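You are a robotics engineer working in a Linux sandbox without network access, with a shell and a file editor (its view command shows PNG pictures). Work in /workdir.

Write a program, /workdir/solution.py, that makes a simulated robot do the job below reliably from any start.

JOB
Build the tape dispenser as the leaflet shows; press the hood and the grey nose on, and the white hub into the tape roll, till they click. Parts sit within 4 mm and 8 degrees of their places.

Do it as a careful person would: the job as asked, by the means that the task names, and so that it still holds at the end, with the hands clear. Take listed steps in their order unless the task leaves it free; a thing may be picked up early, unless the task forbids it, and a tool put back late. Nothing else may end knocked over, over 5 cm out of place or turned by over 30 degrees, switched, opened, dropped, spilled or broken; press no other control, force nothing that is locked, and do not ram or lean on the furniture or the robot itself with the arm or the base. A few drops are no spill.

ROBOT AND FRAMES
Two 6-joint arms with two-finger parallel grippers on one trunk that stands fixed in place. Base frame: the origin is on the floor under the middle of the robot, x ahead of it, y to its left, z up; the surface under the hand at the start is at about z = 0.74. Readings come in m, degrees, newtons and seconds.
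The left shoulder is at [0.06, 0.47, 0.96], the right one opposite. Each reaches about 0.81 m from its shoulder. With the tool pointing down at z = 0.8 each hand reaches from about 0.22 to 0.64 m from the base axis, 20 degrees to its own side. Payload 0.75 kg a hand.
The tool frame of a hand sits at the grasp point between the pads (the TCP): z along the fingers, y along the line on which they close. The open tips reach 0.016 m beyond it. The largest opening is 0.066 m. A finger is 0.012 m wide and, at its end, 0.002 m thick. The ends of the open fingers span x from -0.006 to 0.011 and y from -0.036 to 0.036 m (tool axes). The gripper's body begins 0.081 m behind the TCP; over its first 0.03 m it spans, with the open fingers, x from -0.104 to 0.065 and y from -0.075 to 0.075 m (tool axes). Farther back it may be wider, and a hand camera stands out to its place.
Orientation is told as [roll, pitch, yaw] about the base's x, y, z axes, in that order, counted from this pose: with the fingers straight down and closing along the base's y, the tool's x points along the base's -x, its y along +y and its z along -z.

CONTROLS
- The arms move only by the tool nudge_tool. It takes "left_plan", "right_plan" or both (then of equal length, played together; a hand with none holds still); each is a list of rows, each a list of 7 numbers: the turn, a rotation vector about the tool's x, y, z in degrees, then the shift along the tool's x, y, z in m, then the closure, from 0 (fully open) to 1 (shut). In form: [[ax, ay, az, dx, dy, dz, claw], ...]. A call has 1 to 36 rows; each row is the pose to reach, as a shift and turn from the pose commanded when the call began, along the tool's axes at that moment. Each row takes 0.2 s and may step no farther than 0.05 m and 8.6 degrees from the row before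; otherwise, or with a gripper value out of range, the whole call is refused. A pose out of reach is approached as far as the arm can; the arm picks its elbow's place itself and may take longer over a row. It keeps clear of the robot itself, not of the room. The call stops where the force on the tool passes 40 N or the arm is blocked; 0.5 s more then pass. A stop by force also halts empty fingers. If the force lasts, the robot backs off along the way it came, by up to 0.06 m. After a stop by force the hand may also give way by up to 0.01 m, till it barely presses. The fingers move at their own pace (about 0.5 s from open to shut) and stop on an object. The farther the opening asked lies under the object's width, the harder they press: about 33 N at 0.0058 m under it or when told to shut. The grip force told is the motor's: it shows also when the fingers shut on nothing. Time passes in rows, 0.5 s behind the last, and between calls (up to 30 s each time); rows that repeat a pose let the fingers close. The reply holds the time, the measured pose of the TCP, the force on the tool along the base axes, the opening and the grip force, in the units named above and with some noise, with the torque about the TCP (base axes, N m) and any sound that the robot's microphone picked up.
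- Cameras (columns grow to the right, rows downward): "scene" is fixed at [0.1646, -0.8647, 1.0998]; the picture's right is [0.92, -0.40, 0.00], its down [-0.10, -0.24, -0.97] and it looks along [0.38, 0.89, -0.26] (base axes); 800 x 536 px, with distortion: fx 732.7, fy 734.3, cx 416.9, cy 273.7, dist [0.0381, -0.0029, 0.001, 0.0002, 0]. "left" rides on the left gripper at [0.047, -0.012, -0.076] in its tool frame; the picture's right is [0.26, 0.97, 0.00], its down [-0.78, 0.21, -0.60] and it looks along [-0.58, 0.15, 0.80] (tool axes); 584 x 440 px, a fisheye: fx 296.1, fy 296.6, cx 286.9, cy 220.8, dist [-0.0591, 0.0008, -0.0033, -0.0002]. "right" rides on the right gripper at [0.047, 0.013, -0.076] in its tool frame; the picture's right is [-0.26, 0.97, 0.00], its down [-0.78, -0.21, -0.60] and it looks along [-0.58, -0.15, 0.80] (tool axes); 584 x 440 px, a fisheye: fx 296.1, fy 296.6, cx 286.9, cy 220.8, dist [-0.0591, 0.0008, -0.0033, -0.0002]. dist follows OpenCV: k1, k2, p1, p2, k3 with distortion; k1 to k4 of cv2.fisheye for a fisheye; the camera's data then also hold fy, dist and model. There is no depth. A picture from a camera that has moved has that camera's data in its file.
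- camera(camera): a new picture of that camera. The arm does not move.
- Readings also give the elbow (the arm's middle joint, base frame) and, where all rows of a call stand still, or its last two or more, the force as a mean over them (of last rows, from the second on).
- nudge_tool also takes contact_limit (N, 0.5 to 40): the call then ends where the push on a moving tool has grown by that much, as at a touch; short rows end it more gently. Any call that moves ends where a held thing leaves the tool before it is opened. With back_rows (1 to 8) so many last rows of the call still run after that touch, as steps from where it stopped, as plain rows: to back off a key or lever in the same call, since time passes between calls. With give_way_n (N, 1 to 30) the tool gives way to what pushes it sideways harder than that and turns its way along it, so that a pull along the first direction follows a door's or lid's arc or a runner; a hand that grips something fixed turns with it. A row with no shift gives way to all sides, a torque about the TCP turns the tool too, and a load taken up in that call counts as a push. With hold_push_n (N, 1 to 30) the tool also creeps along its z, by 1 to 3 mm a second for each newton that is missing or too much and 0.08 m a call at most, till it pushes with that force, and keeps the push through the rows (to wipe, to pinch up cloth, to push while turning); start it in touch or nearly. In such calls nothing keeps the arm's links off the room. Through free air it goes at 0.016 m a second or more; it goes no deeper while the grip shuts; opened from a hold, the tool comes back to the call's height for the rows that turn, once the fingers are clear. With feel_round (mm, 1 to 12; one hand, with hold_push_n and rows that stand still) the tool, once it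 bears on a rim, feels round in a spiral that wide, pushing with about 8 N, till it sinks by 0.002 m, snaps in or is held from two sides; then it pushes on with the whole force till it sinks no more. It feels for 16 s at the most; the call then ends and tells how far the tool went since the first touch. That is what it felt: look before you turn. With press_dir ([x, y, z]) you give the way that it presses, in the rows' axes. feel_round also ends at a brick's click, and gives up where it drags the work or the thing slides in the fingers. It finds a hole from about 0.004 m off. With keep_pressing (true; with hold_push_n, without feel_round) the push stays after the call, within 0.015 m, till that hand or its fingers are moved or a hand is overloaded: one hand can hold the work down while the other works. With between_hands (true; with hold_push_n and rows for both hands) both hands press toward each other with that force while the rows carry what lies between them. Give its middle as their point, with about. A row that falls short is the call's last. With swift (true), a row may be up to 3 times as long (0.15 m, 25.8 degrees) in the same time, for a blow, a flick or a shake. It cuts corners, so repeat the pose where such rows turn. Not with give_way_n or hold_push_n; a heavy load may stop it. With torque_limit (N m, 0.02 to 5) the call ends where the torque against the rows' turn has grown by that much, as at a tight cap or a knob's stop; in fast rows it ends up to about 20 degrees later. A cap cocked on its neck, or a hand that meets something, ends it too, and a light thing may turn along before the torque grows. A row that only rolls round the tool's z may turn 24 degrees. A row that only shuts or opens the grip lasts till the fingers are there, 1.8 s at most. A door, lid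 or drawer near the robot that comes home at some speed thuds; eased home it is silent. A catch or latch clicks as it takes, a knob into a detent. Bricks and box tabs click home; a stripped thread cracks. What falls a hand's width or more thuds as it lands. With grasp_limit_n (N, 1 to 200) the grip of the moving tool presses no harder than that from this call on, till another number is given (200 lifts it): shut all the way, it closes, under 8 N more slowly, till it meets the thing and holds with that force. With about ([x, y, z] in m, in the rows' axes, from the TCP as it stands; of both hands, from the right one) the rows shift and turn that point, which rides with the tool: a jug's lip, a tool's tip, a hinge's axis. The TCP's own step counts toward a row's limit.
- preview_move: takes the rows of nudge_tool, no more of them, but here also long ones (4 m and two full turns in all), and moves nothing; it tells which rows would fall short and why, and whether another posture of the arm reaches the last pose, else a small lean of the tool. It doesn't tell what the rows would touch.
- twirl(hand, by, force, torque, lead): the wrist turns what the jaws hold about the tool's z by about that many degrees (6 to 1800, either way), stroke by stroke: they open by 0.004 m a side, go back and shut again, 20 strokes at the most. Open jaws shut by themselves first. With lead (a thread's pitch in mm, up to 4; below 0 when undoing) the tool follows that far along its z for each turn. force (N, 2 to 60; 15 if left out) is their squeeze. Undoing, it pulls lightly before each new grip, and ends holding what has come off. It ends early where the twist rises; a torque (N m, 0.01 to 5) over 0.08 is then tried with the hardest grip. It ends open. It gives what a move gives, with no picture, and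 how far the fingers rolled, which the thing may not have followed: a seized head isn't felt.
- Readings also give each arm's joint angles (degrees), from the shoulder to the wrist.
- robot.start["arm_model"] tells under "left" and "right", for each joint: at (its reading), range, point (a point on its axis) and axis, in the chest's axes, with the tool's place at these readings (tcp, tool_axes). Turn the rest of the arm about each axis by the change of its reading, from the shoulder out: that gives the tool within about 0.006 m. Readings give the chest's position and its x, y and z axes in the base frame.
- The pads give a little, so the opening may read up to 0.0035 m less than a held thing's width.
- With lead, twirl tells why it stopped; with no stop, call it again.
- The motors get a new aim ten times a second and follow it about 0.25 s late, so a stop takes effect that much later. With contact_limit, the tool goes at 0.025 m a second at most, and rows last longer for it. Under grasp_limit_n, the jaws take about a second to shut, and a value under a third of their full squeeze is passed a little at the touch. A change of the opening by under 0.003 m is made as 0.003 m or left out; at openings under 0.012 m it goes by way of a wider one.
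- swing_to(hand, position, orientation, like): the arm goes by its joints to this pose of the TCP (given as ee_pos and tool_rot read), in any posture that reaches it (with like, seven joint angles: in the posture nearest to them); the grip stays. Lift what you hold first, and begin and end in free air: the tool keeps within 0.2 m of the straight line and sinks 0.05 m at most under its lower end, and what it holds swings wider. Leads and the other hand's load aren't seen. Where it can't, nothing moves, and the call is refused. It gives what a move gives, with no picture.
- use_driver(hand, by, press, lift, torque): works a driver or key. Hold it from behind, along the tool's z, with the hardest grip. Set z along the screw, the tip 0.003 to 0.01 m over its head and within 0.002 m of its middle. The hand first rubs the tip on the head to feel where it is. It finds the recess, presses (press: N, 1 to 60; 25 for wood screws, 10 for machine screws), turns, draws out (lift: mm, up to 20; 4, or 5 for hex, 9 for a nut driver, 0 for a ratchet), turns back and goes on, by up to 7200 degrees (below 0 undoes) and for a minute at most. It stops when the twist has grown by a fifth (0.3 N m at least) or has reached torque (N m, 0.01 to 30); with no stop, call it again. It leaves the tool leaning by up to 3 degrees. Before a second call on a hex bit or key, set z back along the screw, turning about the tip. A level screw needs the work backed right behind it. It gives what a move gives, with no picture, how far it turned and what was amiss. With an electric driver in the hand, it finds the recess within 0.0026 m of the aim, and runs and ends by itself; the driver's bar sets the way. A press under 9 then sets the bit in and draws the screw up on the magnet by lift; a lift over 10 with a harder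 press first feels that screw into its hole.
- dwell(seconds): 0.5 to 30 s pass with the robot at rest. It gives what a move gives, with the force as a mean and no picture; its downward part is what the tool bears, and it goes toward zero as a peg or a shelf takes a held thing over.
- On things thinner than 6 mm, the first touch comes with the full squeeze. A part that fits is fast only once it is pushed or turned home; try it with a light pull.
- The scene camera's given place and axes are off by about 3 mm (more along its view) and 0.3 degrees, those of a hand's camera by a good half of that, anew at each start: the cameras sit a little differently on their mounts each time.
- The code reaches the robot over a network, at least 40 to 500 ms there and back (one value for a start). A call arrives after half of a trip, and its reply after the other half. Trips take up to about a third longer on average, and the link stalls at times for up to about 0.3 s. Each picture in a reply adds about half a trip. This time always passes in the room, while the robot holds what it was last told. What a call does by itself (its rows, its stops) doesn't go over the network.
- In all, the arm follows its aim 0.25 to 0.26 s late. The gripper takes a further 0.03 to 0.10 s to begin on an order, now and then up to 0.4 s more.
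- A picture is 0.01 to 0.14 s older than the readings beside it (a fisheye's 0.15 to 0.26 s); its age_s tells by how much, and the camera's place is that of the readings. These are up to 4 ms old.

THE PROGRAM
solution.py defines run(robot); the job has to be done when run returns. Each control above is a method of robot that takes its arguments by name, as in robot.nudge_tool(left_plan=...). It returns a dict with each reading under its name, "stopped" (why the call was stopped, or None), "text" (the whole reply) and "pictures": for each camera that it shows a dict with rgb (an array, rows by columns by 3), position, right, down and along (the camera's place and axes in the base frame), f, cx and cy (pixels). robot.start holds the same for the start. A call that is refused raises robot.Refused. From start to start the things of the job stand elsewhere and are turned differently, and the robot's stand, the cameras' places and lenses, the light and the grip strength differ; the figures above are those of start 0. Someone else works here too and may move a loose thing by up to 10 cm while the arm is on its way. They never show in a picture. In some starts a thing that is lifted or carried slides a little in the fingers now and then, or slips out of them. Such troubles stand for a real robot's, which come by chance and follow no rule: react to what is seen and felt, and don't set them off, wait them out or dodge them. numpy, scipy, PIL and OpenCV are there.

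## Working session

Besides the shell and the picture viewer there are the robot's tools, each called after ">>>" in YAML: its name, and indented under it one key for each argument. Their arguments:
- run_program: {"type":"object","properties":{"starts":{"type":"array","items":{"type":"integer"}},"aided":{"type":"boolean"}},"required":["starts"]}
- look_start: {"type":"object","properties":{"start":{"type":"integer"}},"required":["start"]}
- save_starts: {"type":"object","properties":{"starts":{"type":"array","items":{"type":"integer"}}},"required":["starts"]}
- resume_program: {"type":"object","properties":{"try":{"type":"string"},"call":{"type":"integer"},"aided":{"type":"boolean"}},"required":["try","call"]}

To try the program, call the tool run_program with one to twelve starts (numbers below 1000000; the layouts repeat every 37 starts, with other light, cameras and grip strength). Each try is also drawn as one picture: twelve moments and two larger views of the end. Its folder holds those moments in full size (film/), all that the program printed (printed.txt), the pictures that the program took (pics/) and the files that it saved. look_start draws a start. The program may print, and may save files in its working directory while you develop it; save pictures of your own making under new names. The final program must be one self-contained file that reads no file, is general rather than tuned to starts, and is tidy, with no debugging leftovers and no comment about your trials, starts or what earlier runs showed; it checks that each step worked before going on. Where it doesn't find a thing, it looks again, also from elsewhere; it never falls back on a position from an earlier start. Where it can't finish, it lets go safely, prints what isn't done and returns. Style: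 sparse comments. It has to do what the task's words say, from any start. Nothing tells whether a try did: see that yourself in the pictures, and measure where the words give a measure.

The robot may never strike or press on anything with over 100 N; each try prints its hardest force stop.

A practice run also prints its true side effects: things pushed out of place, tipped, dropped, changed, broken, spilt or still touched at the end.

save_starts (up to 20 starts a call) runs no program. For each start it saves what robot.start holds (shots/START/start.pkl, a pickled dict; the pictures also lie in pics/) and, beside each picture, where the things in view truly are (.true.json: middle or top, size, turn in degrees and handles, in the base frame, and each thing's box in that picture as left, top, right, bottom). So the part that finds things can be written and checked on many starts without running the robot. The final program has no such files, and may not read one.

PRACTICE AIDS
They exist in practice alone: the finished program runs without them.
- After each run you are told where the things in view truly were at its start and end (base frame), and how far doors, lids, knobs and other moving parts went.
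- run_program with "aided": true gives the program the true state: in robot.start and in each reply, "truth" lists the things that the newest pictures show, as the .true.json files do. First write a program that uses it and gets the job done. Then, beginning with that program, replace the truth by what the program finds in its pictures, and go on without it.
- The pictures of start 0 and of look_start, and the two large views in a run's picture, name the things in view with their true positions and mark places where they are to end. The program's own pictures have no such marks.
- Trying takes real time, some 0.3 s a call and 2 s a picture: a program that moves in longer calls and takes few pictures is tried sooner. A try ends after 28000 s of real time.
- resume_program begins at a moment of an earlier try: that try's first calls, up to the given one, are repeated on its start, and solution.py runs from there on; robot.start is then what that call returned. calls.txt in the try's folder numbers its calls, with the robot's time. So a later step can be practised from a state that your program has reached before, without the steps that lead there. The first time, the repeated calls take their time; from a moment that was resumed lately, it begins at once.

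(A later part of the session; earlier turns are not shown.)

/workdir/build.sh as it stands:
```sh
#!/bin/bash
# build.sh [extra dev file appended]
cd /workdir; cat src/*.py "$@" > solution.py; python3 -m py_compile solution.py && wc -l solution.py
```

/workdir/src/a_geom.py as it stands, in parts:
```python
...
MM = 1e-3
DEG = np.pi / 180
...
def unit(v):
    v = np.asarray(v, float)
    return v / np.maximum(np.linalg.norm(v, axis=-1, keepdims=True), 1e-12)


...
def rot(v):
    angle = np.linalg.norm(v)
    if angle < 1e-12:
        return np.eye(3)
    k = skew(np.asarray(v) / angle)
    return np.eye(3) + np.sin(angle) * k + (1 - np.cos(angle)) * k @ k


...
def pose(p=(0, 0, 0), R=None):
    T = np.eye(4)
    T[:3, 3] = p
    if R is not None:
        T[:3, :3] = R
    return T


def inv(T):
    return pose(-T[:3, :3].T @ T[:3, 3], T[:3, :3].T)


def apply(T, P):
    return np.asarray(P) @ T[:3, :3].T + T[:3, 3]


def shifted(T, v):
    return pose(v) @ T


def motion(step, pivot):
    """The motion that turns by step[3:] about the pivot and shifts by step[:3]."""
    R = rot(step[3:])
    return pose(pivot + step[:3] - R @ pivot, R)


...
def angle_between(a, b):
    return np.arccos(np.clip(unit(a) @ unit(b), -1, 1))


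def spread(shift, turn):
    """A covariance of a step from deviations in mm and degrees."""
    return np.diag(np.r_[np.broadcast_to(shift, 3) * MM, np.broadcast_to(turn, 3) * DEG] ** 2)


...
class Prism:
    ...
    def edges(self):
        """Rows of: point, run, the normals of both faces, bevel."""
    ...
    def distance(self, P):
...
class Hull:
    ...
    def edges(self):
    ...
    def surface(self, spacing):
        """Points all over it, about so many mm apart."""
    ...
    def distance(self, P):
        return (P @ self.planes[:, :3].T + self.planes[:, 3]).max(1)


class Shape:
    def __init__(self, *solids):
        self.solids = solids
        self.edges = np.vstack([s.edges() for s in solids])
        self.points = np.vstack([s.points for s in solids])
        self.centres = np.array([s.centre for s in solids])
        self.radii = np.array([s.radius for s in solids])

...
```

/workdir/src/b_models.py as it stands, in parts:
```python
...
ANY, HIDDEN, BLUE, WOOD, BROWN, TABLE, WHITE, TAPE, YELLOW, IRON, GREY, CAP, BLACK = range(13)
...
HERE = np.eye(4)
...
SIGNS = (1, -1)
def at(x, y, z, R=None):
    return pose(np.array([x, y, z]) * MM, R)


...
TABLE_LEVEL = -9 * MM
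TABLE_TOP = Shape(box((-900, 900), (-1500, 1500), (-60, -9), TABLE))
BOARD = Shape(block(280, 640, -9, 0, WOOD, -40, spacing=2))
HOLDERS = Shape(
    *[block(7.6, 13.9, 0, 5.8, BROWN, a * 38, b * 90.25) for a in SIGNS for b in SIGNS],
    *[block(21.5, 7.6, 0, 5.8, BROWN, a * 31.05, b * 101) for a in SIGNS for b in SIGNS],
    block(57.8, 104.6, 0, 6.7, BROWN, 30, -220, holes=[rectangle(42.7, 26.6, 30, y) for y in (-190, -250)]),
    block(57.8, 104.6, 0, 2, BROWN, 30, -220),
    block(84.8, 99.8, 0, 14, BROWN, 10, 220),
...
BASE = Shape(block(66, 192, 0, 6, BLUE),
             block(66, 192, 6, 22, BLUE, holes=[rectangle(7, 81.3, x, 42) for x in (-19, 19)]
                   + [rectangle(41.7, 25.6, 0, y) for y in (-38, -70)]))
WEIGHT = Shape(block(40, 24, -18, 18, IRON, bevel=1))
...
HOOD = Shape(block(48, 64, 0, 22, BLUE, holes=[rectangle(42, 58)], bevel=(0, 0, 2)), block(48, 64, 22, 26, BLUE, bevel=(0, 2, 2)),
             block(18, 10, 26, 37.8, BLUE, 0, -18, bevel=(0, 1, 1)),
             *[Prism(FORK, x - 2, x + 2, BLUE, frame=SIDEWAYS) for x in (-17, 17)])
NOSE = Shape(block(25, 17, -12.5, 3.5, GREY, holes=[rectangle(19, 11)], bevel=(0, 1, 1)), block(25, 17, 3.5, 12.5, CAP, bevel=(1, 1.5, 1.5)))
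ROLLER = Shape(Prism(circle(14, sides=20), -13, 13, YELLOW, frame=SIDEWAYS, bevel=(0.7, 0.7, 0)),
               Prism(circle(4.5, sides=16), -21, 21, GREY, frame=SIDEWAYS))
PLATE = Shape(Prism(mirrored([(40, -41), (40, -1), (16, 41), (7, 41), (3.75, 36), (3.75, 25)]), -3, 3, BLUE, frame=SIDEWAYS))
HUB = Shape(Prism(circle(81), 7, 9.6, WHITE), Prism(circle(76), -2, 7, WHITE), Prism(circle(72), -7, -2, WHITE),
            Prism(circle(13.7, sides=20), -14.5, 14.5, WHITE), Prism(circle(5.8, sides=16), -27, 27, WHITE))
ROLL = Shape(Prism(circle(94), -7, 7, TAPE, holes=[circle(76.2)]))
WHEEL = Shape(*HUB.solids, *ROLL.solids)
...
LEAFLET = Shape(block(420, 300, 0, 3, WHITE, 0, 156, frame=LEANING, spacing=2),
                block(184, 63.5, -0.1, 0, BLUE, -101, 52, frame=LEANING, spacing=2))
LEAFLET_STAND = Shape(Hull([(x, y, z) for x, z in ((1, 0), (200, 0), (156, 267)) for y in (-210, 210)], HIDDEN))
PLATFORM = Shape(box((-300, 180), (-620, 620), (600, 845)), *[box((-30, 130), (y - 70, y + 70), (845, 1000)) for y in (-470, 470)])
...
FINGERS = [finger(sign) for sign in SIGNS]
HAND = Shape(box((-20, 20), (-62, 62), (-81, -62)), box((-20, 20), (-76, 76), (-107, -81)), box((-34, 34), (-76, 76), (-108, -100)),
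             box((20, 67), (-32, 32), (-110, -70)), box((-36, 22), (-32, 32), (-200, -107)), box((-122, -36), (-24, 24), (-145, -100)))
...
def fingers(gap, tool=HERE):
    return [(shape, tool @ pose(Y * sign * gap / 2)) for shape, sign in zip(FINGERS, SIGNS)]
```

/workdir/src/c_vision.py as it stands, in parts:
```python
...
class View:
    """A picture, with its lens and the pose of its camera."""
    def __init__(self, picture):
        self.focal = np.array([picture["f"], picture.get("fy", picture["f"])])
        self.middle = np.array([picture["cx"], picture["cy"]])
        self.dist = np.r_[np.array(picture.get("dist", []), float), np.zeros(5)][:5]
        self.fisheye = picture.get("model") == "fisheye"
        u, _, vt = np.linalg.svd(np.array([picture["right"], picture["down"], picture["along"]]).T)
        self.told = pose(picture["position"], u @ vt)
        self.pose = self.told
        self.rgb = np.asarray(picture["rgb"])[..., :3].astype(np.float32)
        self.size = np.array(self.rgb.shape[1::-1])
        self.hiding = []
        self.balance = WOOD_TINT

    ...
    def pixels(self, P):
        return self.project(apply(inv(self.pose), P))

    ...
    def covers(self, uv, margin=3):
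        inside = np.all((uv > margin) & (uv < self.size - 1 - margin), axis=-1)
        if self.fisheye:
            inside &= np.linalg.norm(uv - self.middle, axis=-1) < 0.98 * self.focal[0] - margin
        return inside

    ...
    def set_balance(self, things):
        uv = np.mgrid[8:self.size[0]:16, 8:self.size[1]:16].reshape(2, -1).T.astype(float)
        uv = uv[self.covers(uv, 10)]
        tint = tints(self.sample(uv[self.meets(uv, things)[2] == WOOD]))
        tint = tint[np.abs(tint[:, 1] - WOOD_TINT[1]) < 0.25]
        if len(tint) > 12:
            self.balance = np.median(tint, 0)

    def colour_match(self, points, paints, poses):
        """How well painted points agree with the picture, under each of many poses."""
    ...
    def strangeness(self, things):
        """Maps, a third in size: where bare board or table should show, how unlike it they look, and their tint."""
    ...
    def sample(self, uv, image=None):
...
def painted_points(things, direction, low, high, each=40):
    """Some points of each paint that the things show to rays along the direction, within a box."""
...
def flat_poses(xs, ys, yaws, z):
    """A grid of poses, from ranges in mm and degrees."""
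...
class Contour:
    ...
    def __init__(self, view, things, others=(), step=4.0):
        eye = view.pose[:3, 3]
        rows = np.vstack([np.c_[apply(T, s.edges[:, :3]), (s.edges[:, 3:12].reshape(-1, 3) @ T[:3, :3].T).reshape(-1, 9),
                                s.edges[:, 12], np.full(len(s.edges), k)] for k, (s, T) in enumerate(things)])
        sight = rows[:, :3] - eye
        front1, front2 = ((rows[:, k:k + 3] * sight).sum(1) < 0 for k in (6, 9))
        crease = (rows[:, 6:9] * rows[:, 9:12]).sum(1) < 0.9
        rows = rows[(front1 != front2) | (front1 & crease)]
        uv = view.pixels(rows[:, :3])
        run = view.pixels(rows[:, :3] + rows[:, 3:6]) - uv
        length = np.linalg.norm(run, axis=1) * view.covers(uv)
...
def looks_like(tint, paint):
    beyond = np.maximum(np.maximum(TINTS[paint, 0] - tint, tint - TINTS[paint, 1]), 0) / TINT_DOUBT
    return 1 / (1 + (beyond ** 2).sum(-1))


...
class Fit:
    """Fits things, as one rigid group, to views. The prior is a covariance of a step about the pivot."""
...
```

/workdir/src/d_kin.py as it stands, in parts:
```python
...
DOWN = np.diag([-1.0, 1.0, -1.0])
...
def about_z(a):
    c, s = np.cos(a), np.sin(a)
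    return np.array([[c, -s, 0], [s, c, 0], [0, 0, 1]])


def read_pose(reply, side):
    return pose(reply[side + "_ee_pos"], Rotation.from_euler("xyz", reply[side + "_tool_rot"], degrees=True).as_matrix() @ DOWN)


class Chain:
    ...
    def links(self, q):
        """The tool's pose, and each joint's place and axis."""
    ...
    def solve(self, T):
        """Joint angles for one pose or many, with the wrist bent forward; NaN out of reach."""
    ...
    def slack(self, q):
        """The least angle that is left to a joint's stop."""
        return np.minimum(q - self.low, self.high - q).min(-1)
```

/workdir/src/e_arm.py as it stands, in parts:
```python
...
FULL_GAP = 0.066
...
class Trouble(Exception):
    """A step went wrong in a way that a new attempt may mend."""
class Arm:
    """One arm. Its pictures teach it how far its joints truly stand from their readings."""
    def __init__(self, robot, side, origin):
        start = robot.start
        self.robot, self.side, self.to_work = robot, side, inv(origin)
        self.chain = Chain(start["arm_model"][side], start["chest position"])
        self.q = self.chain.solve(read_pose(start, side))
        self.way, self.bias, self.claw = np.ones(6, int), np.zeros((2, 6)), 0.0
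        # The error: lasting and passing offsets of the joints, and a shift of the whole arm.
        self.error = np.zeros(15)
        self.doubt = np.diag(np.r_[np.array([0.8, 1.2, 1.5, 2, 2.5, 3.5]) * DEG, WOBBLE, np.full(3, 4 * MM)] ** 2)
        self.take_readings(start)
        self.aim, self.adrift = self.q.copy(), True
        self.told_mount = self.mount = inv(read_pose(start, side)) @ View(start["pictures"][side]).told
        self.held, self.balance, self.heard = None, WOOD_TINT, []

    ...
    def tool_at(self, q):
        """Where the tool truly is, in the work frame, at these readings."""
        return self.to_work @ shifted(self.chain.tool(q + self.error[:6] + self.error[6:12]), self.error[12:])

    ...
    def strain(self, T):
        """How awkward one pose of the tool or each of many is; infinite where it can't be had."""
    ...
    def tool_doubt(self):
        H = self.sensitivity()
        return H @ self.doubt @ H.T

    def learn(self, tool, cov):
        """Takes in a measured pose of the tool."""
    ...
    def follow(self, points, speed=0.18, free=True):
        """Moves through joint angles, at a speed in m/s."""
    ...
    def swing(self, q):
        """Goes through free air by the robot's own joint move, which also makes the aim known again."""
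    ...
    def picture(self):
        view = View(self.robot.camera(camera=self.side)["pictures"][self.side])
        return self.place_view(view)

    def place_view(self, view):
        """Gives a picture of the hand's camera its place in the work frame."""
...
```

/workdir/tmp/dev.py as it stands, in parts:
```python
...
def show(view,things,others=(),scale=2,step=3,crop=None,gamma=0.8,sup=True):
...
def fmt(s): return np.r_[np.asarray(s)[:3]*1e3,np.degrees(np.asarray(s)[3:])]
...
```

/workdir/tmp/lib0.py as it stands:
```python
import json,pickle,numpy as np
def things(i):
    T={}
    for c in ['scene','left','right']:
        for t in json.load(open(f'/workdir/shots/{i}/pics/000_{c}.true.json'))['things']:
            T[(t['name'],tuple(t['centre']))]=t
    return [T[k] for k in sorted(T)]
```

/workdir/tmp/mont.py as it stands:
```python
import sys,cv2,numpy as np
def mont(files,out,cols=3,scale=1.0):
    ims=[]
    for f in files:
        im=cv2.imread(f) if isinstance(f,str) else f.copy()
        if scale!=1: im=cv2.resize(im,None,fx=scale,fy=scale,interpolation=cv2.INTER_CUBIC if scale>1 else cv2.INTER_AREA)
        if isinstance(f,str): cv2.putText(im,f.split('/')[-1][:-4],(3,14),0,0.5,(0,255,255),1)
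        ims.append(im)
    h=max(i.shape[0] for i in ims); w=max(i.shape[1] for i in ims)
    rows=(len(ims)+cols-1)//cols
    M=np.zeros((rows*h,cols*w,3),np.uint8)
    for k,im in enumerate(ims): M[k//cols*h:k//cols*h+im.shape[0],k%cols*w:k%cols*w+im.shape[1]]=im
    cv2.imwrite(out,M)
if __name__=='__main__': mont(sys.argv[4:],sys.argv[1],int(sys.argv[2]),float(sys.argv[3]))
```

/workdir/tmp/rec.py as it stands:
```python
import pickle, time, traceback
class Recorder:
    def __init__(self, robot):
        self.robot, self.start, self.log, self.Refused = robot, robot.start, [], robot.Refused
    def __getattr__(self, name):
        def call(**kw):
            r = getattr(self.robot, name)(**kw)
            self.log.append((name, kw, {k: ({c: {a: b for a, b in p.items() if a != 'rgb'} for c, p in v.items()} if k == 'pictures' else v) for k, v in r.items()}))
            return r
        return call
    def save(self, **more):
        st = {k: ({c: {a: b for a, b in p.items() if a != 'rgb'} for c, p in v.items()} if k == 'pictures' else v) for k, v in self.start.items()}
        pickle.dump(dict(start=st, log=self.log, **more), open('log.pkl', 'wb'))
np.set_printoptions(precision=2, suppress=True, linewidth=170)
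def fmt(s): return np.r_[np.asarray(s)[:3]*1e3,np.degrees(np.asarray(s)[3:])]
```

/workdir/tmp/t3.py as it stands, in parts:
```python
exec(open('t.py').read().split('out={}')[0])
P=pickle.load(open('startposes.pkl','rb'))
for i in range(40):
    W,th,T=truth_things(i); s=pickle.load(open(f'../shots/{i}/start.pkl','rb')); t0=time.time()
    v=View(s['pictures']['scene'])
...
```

```bash
cd /workdir && cat > src/f_parts.py <<'E'
# ---------------------------------------------------------------- parts and grasps

TIP = np.array([4.2, 0, 16.2]) * MM
FINGER_POINTS = [np.vstack([(P := f.solids[0].surface(3))[P[:, 2] > -8 * MM], f.solids[0].surface(7), f.solids[1].surface(12)]) for f in FINGERS]
BODY_POINTS = np.vstack([s.surface(16) for s in HAND.solids])
QUARTER_X, QUARTER_Y, HALF_X, HALF_Y, HALF_Z = (rot(axis * a * DEG) for axis, a in ((X, 90), (Y, 90), (X, 180), (Y, 180), (Z, 180)))
UPRIGHT = np.eye(3)


def finger_points(gap):
    return np.vstack([P + Y * sign * gap / 2 for P, sign in zip(FINGER_POINTS, SIGNS)])


def spins(axis, step):
    return [rot(axis * a * DEG) for a in range(0, 360, step)]


class Grasp:
    """The tool's pose in a part's frame. The finger tips reach so many mm past the spot."""

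    def __init__(self, spot, closing, approach, width, past, cost=0.0):
        R = np.array([np.cross(closing, approach), closing, approach]).T
        self.tool = pose((np.array(spot) + approach * past) * MM - R @ TIP, R)
        self.width, self.cost, self.skewed = width * MM, cost, False

    def opening(self, room=14):
        return min(self.width + room * MM, FULL_GAP)


def across(closing, width, spots, pasts=((6, 0),), cost=0.0, step=10):
    """Grasps on two parallel faces, from all round."""
    first = np.roll(closing, 1)
    return [Grasp(spot, sign * closing, R @ first, width, past, cost + more)
            for spot in spots for past, more in pasts for R in spins(closing, step) for sign in SIGNS]


def round_rod(axis, width, spot, past, leans, step):
    """Grasps on a rod, leaning by so many degrees from its axis."""
    first = np.roll(axis, 1)
    return [Grasp(spot, R @ first, -rot(R @ first * lean * DEG) @ axis, width, past, cost) for R in spins(axis, step) for lean, cost in leans]


class Kind:
    """A shape with its grasps, the turns that leave it the same, and the ways in which it can lie."""

    def __init__(self, shape, paint, grasps, same, rests, axis=None):
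        self.shape, self.paint, self.same, self.rests, self.axis = shape, paint, same, rests, axis
        self.grasps = [g for g in grasps if shape.distance(apply(g.tool, finger_points(g.width + 4 * MM)), 2 * MM).min() > 0.5 * MM]
        self.middle = (shape.points.min(0) + shape.points.max(0)) / 2
        self.radius = np.linalg.norm(shape.points - self.middle, axis=1).max()

    def lying(self, R, x, y, floor):
        """Its pose with its middle over a place, turned by R and resting on a level floor."""
        place = np.array([x, y, 0]) - R @ self.middle
        place[2] = floor - (self.shape.points @ R[2]).min()
        return pose(place, R)


def kinds():
    either = ((6, 0), (2.5, 0.7))
    axle = round_rod(Z, 5.8, (0, 0, 21), 5, [(0, 0), (12, 0.3), (-12, 0.3), (24, 1), (-24, 1)], 20)
    rim = [Grasp(R @ (33, 0, 1.3), sign * Z, -R @ X, 16.6, 6) for R in spins(Z, 10) for sign in SIGNS]
    return dict(
        weight=Kind(WEIGHT, IRON, across(X, 40, [(0, 0, 9), (0, 0, -9)]) + across(Y, 24, [(0, 0, 9), (0, 0, -9)], cost=0.3) + across(Z, 36, [(0, 0, 0)], cost=0.3),
                    [UPRIGHT, HALF_X, HALF_Y, HALF_Z], [(UPRIGHT, 180), (QUARTER_X, 180), (QUARTER_Y, 180)]),
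        hood=Kind(HOOD, BLUE, across(X, 48, [(0, 0, 14)]) + across(X, 48, [(0, -12, 14), (0, 12, 14)], cost=0.8),
                  [UPRIGHT], [(UPRIGHT, 360)]),
        nose=Kind(NOSE, GREY, across(X, 25, [(0, 0, 2)], either) + across(Y, 17, [(0, 0, 2)], either, cost=0.3) + across(Z, 25, [(0, 0, 0)], either, cost=1),
                  [UPRIGHT, HALF_Z], [(QUARTER_X, 360), (UPRIGHT, 180), (QUARTER_Y, 360), (HALF_X, 180)]),
        roller=Kind(ROLLER, YELLOW, round_rod(X, 14, (0, 0, 0), 4, [(a, abs(a - 90) / 60) for a in range(40, 141, 10)], 15),
                    [R @ flip for R in spins(X, 15) for flip in (UPRIGHT, HALF_Z)], [(UPRIGHT, 180)], X),
        plate=Kind(PLATE, BLUE, across(X, 6, [(0, 0, 14)]) + across(X, 6, [(0, y, 12) for y in (-14, 14)], cost=0.4)
                   + across(X, 6, [(0, y, 0) for y in (-26, 26)], cost=1.2), [UPRIGHT, HALF_Z], [(QUARTER_Y, 360)]),
        hub=Kind(HUB, WHITE, axle, spins(Z, 20), [], Z),
        roll=Kind(ROLL, TAPE, [], spins(Z, 20), [(UPRIGHT, 1)], Z),
        wheel=Kind(WHEEL, WHITE, axle + rim, spins(Z, 10), [], Z))


class Part:
    def __init__(self, name, kind, place=None):
        self.name, self.kind, self.shape, self.pose = name, kind, kind.shape, place
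        self.cov = spread(1, 1)
        self.grip = self.grasp = self.seat = None

    @property
    def middle(self):
        return apply(self.pose, self.kind.middle)


E
cat > src/g_bench.py <<'E'
# ---------------------------------------------------------------- the bench: where things are

GOOD_FIT = 0.45
ON_A_LEVEL = np.array([1, 1, 0.03, 0.03, 0.03, 1])
GROUND = [(TABLE_TOP, HERE), (BOARD, HERE), (HOLDERS, HERE)]


def peaks(scores, places, apart, count):
    """Indices of the best scores whose places lie apart."""
    chosen, scores = [], np.array(scores, float)
    while len(chosen) < count and np.isfinite(scores.max()):
        chosen.append(scores.argmax())
        scores[np.linalg.norm(places - places[chosen[-1]], axis=1) < apart] = -np.inf
    return chosen


def floor_at(P):
    return np.where(BOARD.solids[0].distance(np.c_[P[:, :2], np.full(len(P), -4 * MM)]) < 0, 0, TABLE_LEVEL)


def level(T):
    return pose(T[:3, 3], about_z(np.arctan2(T[1, 0], T[0, 0])))


class Bench:
    def __init__(self, robot):
        self.robot, self.kinds = robot, kinds()
        k = self.kinds
        self.weights, self.hood, self.nose = [Part("weight", k["weight"]) for _ in range(2)], Part("hood", k["hood"]), Part("nose", k["nose"])
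        self.roller = Part("roller", k["roller"], at(-120, -65.3, 11))
        self.plates = [Part("side plate", k["plate"], at(x, 220, 43)) for x in (-14, 34)]
        self.hub, self.roll = Part("hub", k["hub"], at(-115, 70, 29)), Part("tape roll", k["roll"], at(-115, 210, 30))
        self.parts = [*self.weights, self.hood, self.nose, self.roller, *self.plates, self.hub, self.roll]
        self.base, self.leaflet, self.arms, self.furniture = HERE, None, [], []
        self.marks = painted_points(self.things(), -Z, (-210, -350, 0), (130, 350, 0), 30)

    def things(self, *without):
        """All that is known to stand on the table."""
        return [*GROUND, (BASE, self.base), *((p.shape, p.pose) for p in self.parts if p.pose is not None and p.grip is None and p not in without)]

    def clutter(self, but=None):
        """What may be in the way of a view or a hand, besides the things."""
        found = list(self.furniture)
        for arm in self.arms:
            if arm is not but:
                found += [(HAND, arm.tool), *fingers(arm.gap, arm.tool)] + ([(arm.held.shape, arm.tool @ arm.held.grip)] if arm.held else [])
        return found

    def find_board(self, scene):
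        """The work frame in the robot's frame, or None."""
        poses = flat_poses((330, 680, 10), (-250, 260, 10), (-20, 21, 4), 749)
        scene.pose = scene.told
        for k in peaks(scene.colour_match(*self.marks, poses), poses[:, :3, 3], 0.03, 3):
            scene.pose = inv(poses[k]) @ scene.told
            scene.set_balance(self.things())
            fit = Fit([scene], self.things(), [], spread((12, 12, 2), (0.3, 0.3, 3)), np.zeros(3), rounds=4)
            if fit.quality > GOOD_FIT:
                scene.pose = inv(fit.move) @ scene.pose
                origin = level(poses[k] @ fit.move)
                origin[2, 3] = poses[k][2, 3]
                return origin
        return None

    def find_leaflet(self, views):
        marks = painted_points([(LEAFLET, HERE)], X, (0, -210, 0), (0, 20, 100), 50)
        poses = flat_poses((90, 300, 8), (-250, 260, 8), (-30, 31, 5), -9)
        fits = []
        for k in peaks(sum(v.colour_match(*marks, poses) for v in views), poses[:, :3, 3], 0.025, 5):
            fit = Fit(views, [(LEAFLET, poses[k])], self.things(), spread(12 * ON_A_LEVEL[:3], 5 * ON_A_LEVEL[3:]), apply(poses[k], -0.1 * Y), rounds=4)
            fits.append((fit.quality, k, fit.move @ poses[k]))
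            if fit.quality > 0.62:
                break
        quality, _, place = max(fits)
        self.leaflet = place if quality > GOOD_FIT else None
        return self.leaflet is not None

    def locate(self, arm, view):
        """Finds from the things in a hand's picture where its camera truly is. Tells whether it could."""
        things, others, tcp = self.things(), self.clutter(arm), arm.tool[:3, 3]
        view.set_balance(things)
        guess, doubt = view.pose, 3 * arm.tool_doubt() + spread(1, 0.2)
        fit = Fit([view], things, others, doubt, tcp, rounds=4 if doubt[3, 3] > DEG ** 2 else 3)
        if fit.quality < 0.55:
            draws = np.random.default_rng(0).multivariate_normal(np.zeros(6), doubt + spread(4, 1), 1500)
            moves = np.array([motion(step, tcp) for step in draws])
            view.pose = inv(moves[view.colour_match(*self.marks, moves).argmax()]) @ guess
            second = Fit([view], things, others, spread(5, 1.5), tcp, rounds=4)
            fit, view.pose = (second, view.pose) if second.quality > fit.quality + 0.08 else (fit, guess)
        view.located = fit.quality > GOOD_FIT and fit.count > 60
        if view.located:
            view.pose = inv(fit.move) @ view.pose
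            view.set_balance(things)
            arm.learn(view.pose @ inv(arm.mount), fit.cov + spread(0.15, 0.04))
            arm.balance = view.balance
        view.others, view.fit = others, fit
        return view.located

    def look(self, arm):
        view = arm.picture()
        self.locate(arm, view)
        return view

    def align_camera(self, arm, views):
        """Corrects the camera's place on the hand by where the open fingers show."""
        poses = [v.pose for v in views]
        for view in views:
            view.pose, view.hiding = arm.told_mount, []
        fit = Fit(views, fingers(FULL_GAP), [], spread(1.8, 0.18), arm.told_mount[:3, 3])
        if fit.quality > 0.3:
            arm.mount = inv(fit.move) @ arm.told_mount
        for view, T in zip(views, poses):
            view.pose, view.hiding = T, fingers(FULL_GAP, inv(arm.mount))

    def fit_part(self, part, place, views, cov, rounds=3):
        fit = Fit(views, [(part.shape, place)], self.things(part) + self.furniture, cov, apply(place, part.kind.middle), step=2.5, rounds=rounds)
        fit.pose = fit.move @ place
        return fit

    def lay_flat(self, part, fit, views):
        """Fits again on the level floor, if the part lies on it."""
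        kind, R = part.kind, fit.pose[:3, :3]
        up = np.sign(R[2]) * (np.abs(R[2]) == np.abs(R[2]).max())
        x, y, z = apply(fit.pose, kind.middle)
        flat = kind.lying(rot(unit(np.cross(R @ up, Z)) * angle_between(R @ up, Z)) @ R, x, y, 0)
        corners = apply(flat, part.shape.points)
        flat = shifted(flat, Z * floor_at(corners).max())
        if angle_between(R @ up, Z) > 7 * DEG or abs(apply(flat, kind.middle)[2] - z) > 3.5 * MM:
            return fit
        second = self.fit_part(part, flat, views, spread(2 * ON_A_LEVEL[:3], 3 * ON_A_LEVEL[3:]), 2)
        return second if second.quality > fit.quality - 0.035 else fit

    def suspects(self, part, views, count):
        """Places at which several views show something of the part's colour that is not yet known."""
        xs, ys = np.arange(-290, 230, 4) * MM, np.arange(-480, 420, 4) * MM
        P = np.stack(np.meshgrid(xs, ys, [0], indexing="ij"), -1).reshape(-1, 3)
        thick = np.ptp(part.shape.points, axis=0).min()
        P[:, 2] = floor_at(P) + 0.55 * min(thick, 0.026)
        total, weight = np.zeros(len(P)), np.full(len(P), 0.3)
        for view in views:
            bare, odd, tint = view.strangeness(self.things(part) + view.others)
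            uv = view.pixels(P)
            seen = view.sample((uv - 1) / 3, bare) * view.covers(uv, 8)
            like = view.sample((uv - 1) / 3, (odd * looks_like(tint, part.kind.paint)).astype(np.float32))
            total, weight = total + seen * np.sqrt(like), weight + seen
        score = cv2.GaussianBlur(((total / weight) ** 2).reshape(len(xs), -1), (0, 0), part.kind.radius / (14 * MM)).ravel()
        return [P[k] for k in peaks(np.where(score > 0.15, score, -np.inf), P, 1.4 * part.kind.radius, count)]

    def identify(self, part, place, views):
        """The best fit of the part near a place, over the ways in which it can lie."""
        kind, floor = part.kind, floor_at(place[None])[0]
        views = [v for v in views if v.covers(v.pixels(place), 8)]
        nearest = sorted(views, key=lambda v: np.linalg.norm(v.pose[:3, 3] - place) / v.focal[0])[:4]
        guesses = [kind.lying(about_z(a * DEG) @ R, *place[:2], floor) for R, period in kind.rests for a in range(0, period, 30)]
        fits = [self.fit_part(part, T, nearest[:3], spread((5, 5, 3), (7, 7, 10)), 1) for T in guesses] if views else []
        fits = [self.fit_part(part, f.pose, nearest, spread(3, 7)) for f in sorted(fits, key=lambda f: -f.quality)[:5]]
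        return self.lay_flat(part, max(fits, key=lambda f: f.quality), nearest) if fits else None


E
python3 - <<'E'
s=open('/workdir/src/c_vision.py').read()
s=s.replace("        self.hiding = []\n","        self.hiding, self.others, self.located = [], [], False\n")
s=s.replace('''        rows = np.vstack([np.c_[apply(T, s.edges[:, :3])''','''        rows = np.vstack([np.c_[apply(T, s.edges[:, :3])''')
open('/workdir/src/c_vision.py','w').write(s)
E
cat > src/h_plan.py <<'E'
# ---------------------------------------------------------------- planning

SAFE = 0.02
PARKED = {"left": pose((0.27, 0.47, 1.02), DOWN), "right": pose((0.27, -0.47, 1.02), DOWN)}


def nearest(P, things, within):
    """The least distance from points to the things, up to a limit."""
    best = within
    for shape, T in things:
        local = apply(inv(T), P)
        local = local[np.all((local > shape.low - best) & (local < shape.high + best), axis=1)]
        if len(local):
            best = min(best, shape.distance(local, max(best, MM)).min())
    return best


def arm_room(arm, q, things, cloud):
    """The room around the forearm and the points that ride with the tool."""
    tool = arm.tool_at(q)
    places = apply(arm.to_work, arm.chain.links(q)[1])
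    bones = np.vstack([np.linspace(places[2], places[3], 9), np.linspace(places[3], tool[:3, 3], 7)[:2]])
    return min(nearest(apply(tool, cloud), things, SAFE), nearest(bones, things, SAFE + 0.04) - 0.04)


class Planner:
    def __init__(self, bench):
        self.bench = bench

    def obstacles(self, arm, *without):
        return self.bench.things(*without) + self.bench.clutter(arm)

    def cloud(self, arm):
        load = [apply(arm.held.grip, arm.held.shape.edges[::6, :3])] if arm.held else []
        return np.vstack([BODY_POINTS, finger_points(arm.gap)[::3], *load])

    def path(self, arm, goal):
        """Joint angles to pass on the way to others: straight if that is clear, else over the top."""
        things, cloud, start = self.obstacles(arm), self.cloud(arm), arm.q
        ends = [(arm.tool_at(q)[:3, 3], arm_room(arm, q, things, cloud)) for q in (start, goal)]
        tried = []
        for lift, fold in ((0, 0), (5, 0), (10, 0), (16, 0), (14, 0.6), (24, 0.3), (30, 0.7), (45, 0.7)):
            raised = np.array([0, -lift * (1 + fold), lift * fold * 1.2, 0, 0, 0]) * DEG
            points = [start + raised, goal + raised, goal] if lift else [goal]
            worst = 0.0
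            for a, b in zip([start, *points], points):
                for q in np.linspace(a, b, 2 + int(np.abs((b - a) * [1, 1, 0.8, 0.4, 0.4, 0.25]).sum() / (2.5 * DEG)))[1:]:
                    here = arm.tool_at(q)[:3, 3]
                    need = min(SAFE, *(room - MM + 0.25 * np.linalg.norm(here - end) for end, room in ends))
                    worst = min(worst, arm_room(arm, q, things, cloud) - need + 1e-6)
                    if worst < -0.015:
                        break
            if worst == 0:
                return points
            tried.append((worst, -lift, points))
        worst, _, points = max(tried, key=lambda t: t[:2])
        if worst < -0.012:
            raise Trouble(f"there is no clear way for the {arm.side} arm")
        return points

    def travel(self, arm, T, speed=0.18):
        goal = arm.solve(T)
        if not arm.chain.slack(goal) > DEG:
            raise Trouble(f"the {arm.side} arm can't reach that far")
        for q in self.path(arm, goal):
            arm.follow([q], speed)

    def park(self, arm):
        place = arm.to_work @ PARKED[arm.side]
        if np.linalg.norm(arm.tool[:3, 3] - place[:3, 3]) > 0.06:
            self.travel(arm, place, 0.22)

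    def viewpoint(self, arm, target, distance, direction, leeway=25):
        """A clear pose of the tool from which its camera sees the target about along a direction, or None."""
        poses, costs = [], []
        leans = [(0, 0)] + [(a, b) for a in np.arange(12, leeway + 12, 12) for b in range(0, 360, 45)]
        first = unit(np.cross(direction, Y + 0.01 * X))
        for lean, bearing in leans:
            along = rot(rot(unit(direction) * bearing * DEG) @ first * lean * DEG) @ unit(direction)
            right = unit(np.cross(along, Y + 0.01 * X))
            camera = pose(target - along * distance, np.array([right, np.cross(along, right), along]).T)
            poses += [camera @ pose(R=R @ rot(X * -8 * DEG)) @ inv(arm.mount) for R in spins(Z, 20)]
            costs += [(lean / leeway) ** 2 * 2] * 18
        poses = np.array(poses)
        costs = costs + arm.strain(poses) + 0.3 * np.nan_to_num(np.abs(arm.solve(poses) - arm.q).sum(1))
        things, cloud = self.obstacles(arm), self.cloud(arm)
        for k in np.argsort(costs)[:60]:
            if np.isfinite(costs[k]) and arm_room(arm, arm.solve(poses[k]), things, cloud) > 0.9 * SAFE:
                return poses[k]
        return None


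E
python3 - <<'E'
s=open('/workdir/src/a_geom.py').read()
s=s.replace('''        self.centres = np.array([s.centre''','''        self.low, self.high = self.points.min(0), self.points.max(0)
        self.centres = np.array([s.centre''')
open('/workdir/src/a_geom.py','w').write(s)
E
cat > src/i_job.py <<'E'
# ---------------------------------------------------------------- the job

SURVEY = {"right": [(-70, -270), (20, -90)], "left": [(-110, 130), (50, 30)]}


class Job:
    def __init__(self, robot):
        self.robot, self.bench = robot, Bench(robot)
        self.planner = Planner(self.bench)

    def get_bearings(self):
        """Finds the board and the leaflet, and how each arm and its camera truly stand."""
        robot, bench = self.robot, self.bench
        scene = View(robot.start["pictures"]["scene"])
        origin = bench.find_board(scene)
        arms = [Arm(robot, side, HERE if origin is None else origin) for side in PARKED]
        if origin is None:
            for arm in arms:
                arm.swing(arm.chain.solve(PARKED[arm.side]))
            scene = View(robot.camera(camera="scene")["pictures"]["scene"])
            origin = bench.find_board(scene)
        if origin is None:
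            raise Trouble("the work board is not in sight")
        bench.arms, bench.furniture, views = arms, [(PLATFORM, inv(origin))], []
        for arm in arms:
            arm.to_work = inv(origin)
        for arm in arms:
            view = arm.place_view(View(robot.start["pictures"][arm.side])) if arm.adrift else arm.picture()
            bench.align_camera(arm, [view])
            view.pose = arm.tool @ arm.mount
            bench.locate(arm, view)
            views.append(view)
        seen = [scene] + [v for v in views if v.located]
        if bench.find_leaflet(seen):
            bench.furniture.append((LEAFLET_STAND, bench.leaflet))
        for arm in arms:
            arm.swing(arm.chain.solve(PARKED[arm.side]))

    def look_at(self, arm, target, distance, direction, leeway=25):
        place = self.planner.viewpoint(arm, target, distance, direction, leeway)
        if place is None:
            return None
        self.planner.travel(arm, place)
        return self.bench.look(arm)

    def survey(self):
        """Pictures of the whole work place from both hands."""
        views = []
        for arm in self.bench.arms:
            own = [self.look_at(arm, np.r_[spot, 0] * MM, 0.24, np.array([0.15, 0, -1])) for spot in SURVEY[arm.side]]
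            own = [v for v in own if v]
            self.bench.align_camera(arm, own)
            views += [v for v in own if v.located]
            self.planner.park(arm)
        return views


E
cat > tmp/p_survey.py <<'E'
def run(robot):
    robot=Recorder(robot); out={}
    try:
        J=Job(robot); J.get_bearings(); V=J.survey(); b=J.bench
        print([round(v.fit.quality,2) for v in V], b.leaflet is not None,[(a.error[:6]/DEG).round(1) for a in b.arms])
        for v in V: v.fit=None
        pickle.dump(dict(V=[(v.pose,v.told,v.balance,[T for s,T in v.hiding]) for v in V],leaflet=b.leaflet,to_work=b.arms[0].to_work),open('survey.pkl','wb'))
    finally: robot.save()
E
./build.sh tmp/rec.py tmp/p_survey.py && cd tmp && python3 - <<'E'
from dev import *
t=time.time(); K=kinds(); print(time.time()-t,{n:len(k.grasps) for n,k in K.items()},len(BODY_POINTS),len(finger_points(0)))
E
```

```text
1261 solution.py
0.7324512004852295 {'weight': 360, 'hood': 216, 'nose': 431, 'roller': 264, 'plate': 360, 'hub': 54, 'roll': 0, 'wheel': 126} 582 680
```

>>> run_program:
  starts: [1,19]

```text
start 1: the program ran to its end; ended at 29 s after 12 calls; force stops 0; side effects: none; picture: runs/011_start1/film.png
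truly, at the start (base frame, m): side plate middle [0.486, 0.3, 0.792], turned -90.0 degrees; iron weight middle [0.576, 0.018, 0.767], turned -178.0 degrees; side plate middle [0.534, 0.3, 0.792], turned -90.0 degrees; iron weight middle [0.618, -0.136, 0.763], turned 75.0 degrees; guide roller middle [0.38, 0.014, 0.76], turned -90.0 degrees; tape hub middle [0.385, 0.15, 0.778], turned -90.0 degrees; weight hood middle [0.429, -0.184, 0.77], turned 60.0 degrees; grey tape nose middle [0.506, -0.276, 0.748], turned 10.0 degrees; new tape roll middle [0.385, 0.29, 0.779], turned -90.0 degrees; dispenser base middle [0.5, 0.08, 0.76], turned -90.0 degrees; dispenser work board middle [0.46, 0.08, 0.758], turned -90.0 degrees
truly, at the end (base frame, m): side plate middle [0.486, 0.3, 0.792], turned -90.0 degrees; iron weight middle [0.576, 0.018, 0.767], turned -178.0 degrees; side plate middle [0.534, 0.3, 0.792], turned -90.0 degrees; iron weight middle [0.618, -0.136, 0.763], turned 75.0 degrees; guide roller middle [0.38, 0.014, 0.76], turned -90.0 degrees; tape hub middle [0.385, 0.15, 0.778], turned -90.0 degrees; weight hood middle [0.429, -0.184, 0.77], turned 60.0 degrees; grey tape nose middle [0.506, -0.276, 0.748], turned 10.0 degrees; new tape roll middle [0.385, 0.29, 0.779], turned -90.0 degrees; black plastic sleeve middle [0.625, -0.417, 0.761], turned -90.0 degrees; bright steel tab middle [0.625, -0.381, 0.764], turned -90.0 degrees
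[0.76, 0.71, 0.72, 0.71] True [array([-2.6,  0.1,  0.8,  9.7, -0.9, -4.1]), array([ 0.6, -0.4,  0.2, -0.2, -0.9, -0.8])]

start 19: the program ran to its end; ended at 27 s after 12 calls; force stops 0; side effects: none; picture: runs/011_start19/film.png
truly, at the start (base frame, m): side plate middle [0.486, 0.2, 0.792], turned -90.0 degrees; iron weight middle [0.619, -0.172, 0.763], turned 124.0 degrees; side plate middle [0.534, 0.2, 0.792], turned -90.0 degrees; iron weight middle [0.622, -0.287, 0.762], turned -111.0 degrees; guide roller middle [0.38, -0.086, 0.76], turned -90.0 degrees; tape hub middle [0.385, 0.05, 0.778], turned -90.0 degrees; weight hood middle [0.325, -0.282, 0.77], turned -61.0 degrees; grey tape nose middle [0.391, -0.353, 0.753], turned -83.0 degrees; new tape roll middle [0.385, 0.19, 0.779], turned -90.0 degrees; dispenser work board middle [0.46, -0.02, 0.758], turned -90.0 degrees; dispenser base middle [0.5, -0.02, 0.76], turned -90.0 degrees
truly, at the end (base frame, m): side plate middle [0.486, 0.2, 0.792], turned -90.0 degrees; iron weight middle [0.619, -0.172, 0.763], turned 124.0 degrees; side plate middle [0.534, 0.2, 0.792], turned -90.0 degrees; iron weight middle [0.622, -0.287, 0.762], turned -111.0 degrees; guide roller middle [0.38, -0.086, 0.76], turned -90.0 degrees; tape hub middle [0.385, 0.05, 0.778], turned -90.0 degrees; weight hood middle [0.325, -0.282, 0.77], turned -61.0 degrees; grey tape nose middle [0.391, -0.353, 0.753], turned -83.0 degrees; new tape roll middle [0.385, 0.19, 0.779], turned -90.0 degrees; bright steel tab middle [0.625, -0.481, 0.764], turned -90.0 degrees; black plastic sleeve middle [0.625, -0.517, 0.761], turned -90.0 degrees; rusty reject tab middle [0.625, -0.553, 0.764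], turned -90.0 degrees
[0.7, 0.67, 0.67, 0.72] True [array([-0.1,  0.3, -0.2, -0.8,  0.6,  2.4]), array([-0.9, -0.5,  0.3,  1.9, -0.2, -1.2])]
```

```bash
cd /workdir/tmp && ls ../runs/011_start1/pics | head -20 | paste -s; cat ../runs/011_start1/calls.txt | cut -c1-100 | head -5; cat >> dev.py <<'E'
class EndOfLog(BaseException): pass
class Replay:
    class Refused(Exception): pass
    def __init__(self,run,stop=None):
        self.dir=glob.glob(f'/workdir/runs/{run}')[0]; D=self.D=pickle.load(open(self.dir+'/log.pkl','rb')); self.start=D['start']; self.log=D['log']; self.n=0; self.stop=stop
        self.fill(self.start,0)
    def fill(self,r,n):
        for c,p in r.get('pictures',{}).items(): p['rgb']=cv2.imread(f'{self.dir}/pics/{n:03d}_{c}.png')[...,::-1]
    def __getattr__(self,name):
        def call(**kw):
            if self.n>=len(self.log) or self.n==self.stop: raise EndOfLog
            nm,k,r=self.log[self.n]; self.n+=1
            if nm!=name: print('replay diverged at',self.n,nm,name); raise EndOfLog
            r=dict(r,pictures={c:dict(p) for c,p in r.get('pictures',{}).items()}); self.fill(r,self.n); return r
        return call
E
cat > t4.py <<'E'
from dev import *
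from lib0 import things
P=pickle.load(open('startposes.pkl','rb'))
def report(b,V,i,ims):
    T=things(i); c0=np.r_[[t for t in T if t['name']=='dispenser base'][0]['centre'][:2],0.749]
    for part,key in((b.hood,'hood'),(b.weights[0],'iron'),(b.weights[1],'iron'),(b.nose,'nose')):
        t0=time.time(); S=b.suspects(part,V,4); t1=time.time(); F=[b.identify(part,p,V) for p in S]; tr=[t for t in T if key in t['name']]
        out=[]
        for p,f in zip(S,F):
            if f is None: continue
            m=apply(f.pose,part.kind.middle); t=min(tr,key=lambda t:np.linalg.norm(t['centre']-c0-m)); e=(m-(t['centre']-c0))*1e3
            out.append(f"q{f.quality:.2f}/{f.count} "+(f"e{e.round(1)} t{np.degrees(np.arccos(np.abs(f.pose[2,:3]).max())):.0f}/{t['tilt']} y{(np.degrees(np.arctan2(f.pose[1,0],f.pose[0,0]))-t['yaw']-90+180)%360-180:.0f}" if np.linalg.norm(e)<15 else f'@{(m*1e3).round()[:2]}'))
        print(i,key,' | '.join(out),'%.1f+%.1fs'%(t1-t0,time.time()-t1),flush=True)
        F=[f for f in F if f]
        if F: f=max(F,key=lambda f:f.quality); part.pose=f.pose
if sys.argv[1]=='run':
    for run in sys.argv[2:]:
        R=Replay(run); J=Job(R); J.get_bearings(); V=J.survey(); report(J.bench,V,int(run.split('start')[1])%37,[])
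else:
  for i in map(int,sys.argv[1:]):
    s=pickle.load(open(f'../shots/{i}/start.pkl','rb')); b=Bench(None); V=[]
    for c in('scene','left','right'):
        v=View(s['pictures'][c]); v.pose=P[i,c][0]
        if c!='scene': v.hiding=fingers(0.066,inv(inv(read_pose(s,c))@v.told))
        v.set_balance(b.things()); V.append(v)
    if b.find_leaflet(V): b.furniture=[(LEAFLET_STAND,b.leaflet)]
    for v in V: v.others=b.furniture
    report(b,V,i,[])
E
python3 t4.py run 011_start1 011_start19 > o1.txt 2>&1 & python3 t4.py 0 3 4 6 > o2.txt 2>&1; wait; cat o1.txt o2.txt
```

```text
000_left.json	000_left.png	000_right.json	000_right.png	000_scene.json	000_scene.png	005_left.json	005_left.png	008_left.json	008_left.png	012_right.json	012_right.png	014_right.json	014_right.png
1 4.0 s swing_to
2 6.0 s swing_to
3 8.9 s nudge_tool
4 9.1 s camera
5 13.0 s nudge_tool
[ WARN:0@2.677] global loadsave.cpp:275 findDecoder imread_('/workdir/runs/011_start1/pics/004_left.png'): can't open/read file: check file path/integrity
Traceback (most recent call last):
  File "/workdir/tmp/t4.py", line 18, in <module>
    R=Replay(run); J=Job(R); J.get_bearings(); V=J.survey(); report(J.bench,V,int(run.split('start')[1])%37,[])
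                                                 ~~~~~~~~^^
  File "/workdir/src/i_job.py", line 50, in survey
    own = [self.look_at(arm, np.r_[spot, 0] * MM, 0.24, np.array([0.15, 0, -1])) for spot in SURVEY[arm.side]]
           ~~~~~~~~~~~~^^^^^^^^^^^^^^^^^^^^^^^^^^^^^^^^^^^^^^^^^^^^^^^^^^^^^^^^^
  File "/workdir/src/i_job.py", line 44, in look_at
    return self.bench.look(arm)
           ~~~~~~~~~~~~~~~^^^^^
  File "/workdir/src/g_bench.py", line 99, in look
    view = arm.picture()
  File "/workdir/src/e_arm.py", line 175, in picture
    view = View(self.robot.camera(camera=self.side)["pictures"][self.side])
                ~~~~~~~~~~~~~~~~~^^^^^^^^^^^^^^^^^^
  File "/workdir/tmp/dev.py", line 50, in call
    r=dict(r,pictures={c:dict(p) for c,p in r.get('pictures',{}).items()}); self.fill(r,self.n); return r
                                                                            ~~~~~~~~~^^^^^^^^^^
  File "/workdir/tmp/dev.py", line 44, in fill
    for c,p in r.get('pictures',{}).items(): p['rgb']=cv2.imread(f'{self.dir}/pics/{n:03d}_{c}.png')[...,::-1]
                                                      ~~~~~~~~~~~~~~~~~~~~~~~~~~~~~~~~~~~~~~~~~~~~~~^^^^^^^^^^
TypeError: 'NoneType' object is not subscriptable
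0 hood q0.62/331 e[0.3 0.3 0. ] t0/0 y-0 | q0.02/597 @[-170. -241.] | q0.06/171 @[103.  50.] | q0.08/395 @[-282. -236.] 0.2+1.6s
0 iron q0.86/156 e[-0.2 -0.5  0.6] t1/0 y-179 | q0.29/209 @[-172. -240.] | q0.72/85 e[0.7 0.  0. ] t0/0 y179 | q0.29/113 @[-266. -205.] 0.1+0.9s
0 iron q0.29/209 @[-172. -240.] | q0.72/85 e[0.7 0.  0. ] t0/0 y179 | q0.29/113 @[-266. -205.] | q0.27/134 @[-278. -250.] 0.1+0.8s
0 nose q0.60/217 e[-0.4  0.1  0.5] t0/90 y-9 | q0.29/195 @[-260. -212.] | q0.40/152 @[-261. -237.] | q0.23/202 @[-271. -154.] 0.2+1.5s
3 hood q0.59/403 e[-0.1 -0.1  0. ] t0/0 y0 | q0.11/332 @[ 128. -299.] | q0.10/160 @[-213.   45.] | q0.09/315 @[ 136. -199.] 0.1+1.1s
3 iron q0.77/133 e[ 0.5 -0.2  0. ] t0/0 y-179 | q0.85/129 e[-0.4 -0.7  0.5] t1/90 y-0 | q0.30/104 @[-201.   44.] | q0.16/31 @[ 207. -438.] 0.2+0.7s
3 iron q0.77/133 e[ 0.5 -0.2  0. ] t0/0 y-179 | q0.30/104 @[-201.   44.] | q0.16/31 @[ 207. -438.] | q0.26/121 @[  93. -242.] 0.2+0.7s
3 nose q0.49/119 e[ 2.  -8.4  8.5] t5/90 y96 | q0.25/66 @[-297. -125.] | q0.50/57 @[-214.   27.] | q0.22/97 @[-297. -159.] 0.2+0.9s
4 hood q0.60/342 e[ 0.  -0.7 -0. ] t0/0 y0 | q0.10/184 @[-250.  371.] | q0.07/97 @[ -16. -482.] | q0.07/104 @[  -6. -415.] 0.2+1.0s
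4 iron q0.82/108 e[ 0.3 -0.4  0. ] t0/0 y1 | q0.24/80 @[-249.  365.] | q0.39/40 @[92. 96.] | q0.28/70 @[ 102. -122.] 0.2+0.8s
4 iron q0.24/80 @[-249.  365.] | q0.39/40 @[92. 96.] | q0.49/31 @[122.  71.] | q0.16/120 @[-95. 217.] 0.2+0.8s
4 nose q0.37/65 @[-201.  159.] | q0.35/72 @[-202.  187.] | q0.35/74 @[-201.  131.] | q0.31/50 @[-199. -476.] 0.2+0.7s
6 hood q0.66/489 e[-0.5 -0.   0.6] t11/11 y0 | q0.09/198 @[ 136. -105.] | q0.06/264 @[ 135. -168.] | q0.03/360 @[ -23. -211.] 0.2+1.4s
6 iron q0.77/120 e[ 0.  -0.3  0. ] t0/0 y0 | q0.71/110 e[-0.4 -0.6 -0.1] t15/16 y0 | q0.28/129 @[ -29. -206.] | q0.40/128 @[  97. -135.] 0.2+0.9s
6 iron q0.73/106 e[-0.3 -0.6 -0.1] t15/16 y0 | q0.28/129 @[ -29. -206.] | q0.35/118 @[  97. -136.] | q0.27/45 @[ 165. -104.] 0.2+0.8s
6 nose q0.43/111 e[-1.   1.9  1.7] t7/90 y-91 | q0.29/87 @[ -29. -227.] | q0.40/105 @[-193. -262.] | q0.39/146 @[-255. -129.] 0.2+1.2s
```

```bash
cd /workdir/tmp && python3 - <<'E'
s=open('dev.py').read()
s=s.replace("        self.fill(self.start,0)","        self.files={c:sorted(glob.glob(f'{self.dir}/pics/*_{c}.png'),key=lambda f:int(f.split('/')[-1].split('_')[0])) for c in('scene','left','right')}; self.fill(self.start,0)")
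s=s.replace("cv2.imread(f'{self.dir}/pics/{n:03d}_{c}.png')[...,::-1]","cv2.imread(self.files[c].pop(0))[...,::-1]")
open('dev.py','w').write(s)
E
sed -i 's/np.array(\[0.8, 1.2, 1.5, 2, 2.5, 3.5\])/np.array([1, 1.2, 1.5, 3, 2.5, 3.5])/; s/np.full(3, 4 \* MM)/np.full(3, 6 * MM)/' ../src/e_arm.py
python3 t4.py run 011_start1 011_start19; python3 - <<'E'
from dev import *
ims=[]
for run in('011_start1','011_start19'):
    R=Replay(run); J=Job(R); J.get_bearings(); V=J.survey(); print([fmt(np.r_[a.error[12:],0,0,0])[:3] for a in J.bench.arms],[a.error[:6]/DEG for a in J.bench.arms])
    ims+=[show(v,J.bench.things(),J.bench.furniture,scale=1) for v in V]
mont(ims,'a.png',4,0.8)
E
```

```text
1 hood q0.69/518 e[-0.2  0.   0. ] t0/0 y0 | q0.04/539 @[ 84. -69.] | q0.06/239 @[-263.   61.] | q0.06/377 @[  11. -351.] 0.2+1.4s
1 iron q0.84/277 e[ 0.2 -0.2  0. ] t0/0 y-180 | q0.39/82 e[-3.4  0.6 -3.4] t5/16 y-91 | q0.50/46 @[-286.   29.] | q0.53/50 @[ 146. -209.] 0.2+0.8s
1 iron q0.39/82 e[-3.4  0.6 -3.4] t5/16 y-91 | q0.50/46 @[-286.   29.] | q0.53/50 @[ 146. -209.] | q0.23/135 @[-261.   55.] 0.2+0.6s
1 nose q0.41/149 @[ 105. -213.] | q0.29/86 @[-271.   33.] | q0.52/155 e[-0.2  3.1  4.5] t0/90 y-91 | q0.26/153 @[-259.   63.] 0.2+1.1s
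19 hood q0.74/250 e[-1.1  0.1 -2.6] t1/0 y0 | q0.06/351 @[ 134. -270.] | q0.04/556 @[ 134. -152.] | q0.04/246 @[-115. -331.] 0.2+1.5s
19 iron q0.72/255 e[-0.5 -0.3  0.2] t14/14 y-179 | q0.71/162 e[ 0.5 -0.1  0.4] t14/15 y-180 | q0.41/67 @[-102. -325.] | q0.24/63 @[-268. -122.] 0.2+0.7s
19 iron q0.71/162 e[ 0.5 -0.1  0.4] t14/15 y-180 | q0.41/67 @[-102. -325.] | q0.24/63 @[-268. -122.] | q0.12/134 @[ 157. -280.] 0.2+0.7s
19 nose q0.66/72 e[-0.2  0.7  1.9] t14/116 y-1 | q0.23/148 @[-268. -117.] | q0.54/63 @[-252.  147.] | q0.17/109 @[-259. -145.] 0.2+0.9s
[array([ -6.72, -10.7 ,   3.34]), array([-4.78, -1.3 , -0.08])] [array([-2.43,  0.1 ,  0.78,  9.77, -0.92, -4.01]), array([ 0.59, -0.21, -0.05, -0.23, -0.84, -0.86])]
[array([-3.15, -1.96,  2.12]), array([-10.23,  -4.65,  -1.23])] [array([-0.  ,  0.31, -0.17, -0.77,  0.64,  2.45]), array([-1.01, -0.37,  0.04,  1.92, -0.05, -1.28])]
```

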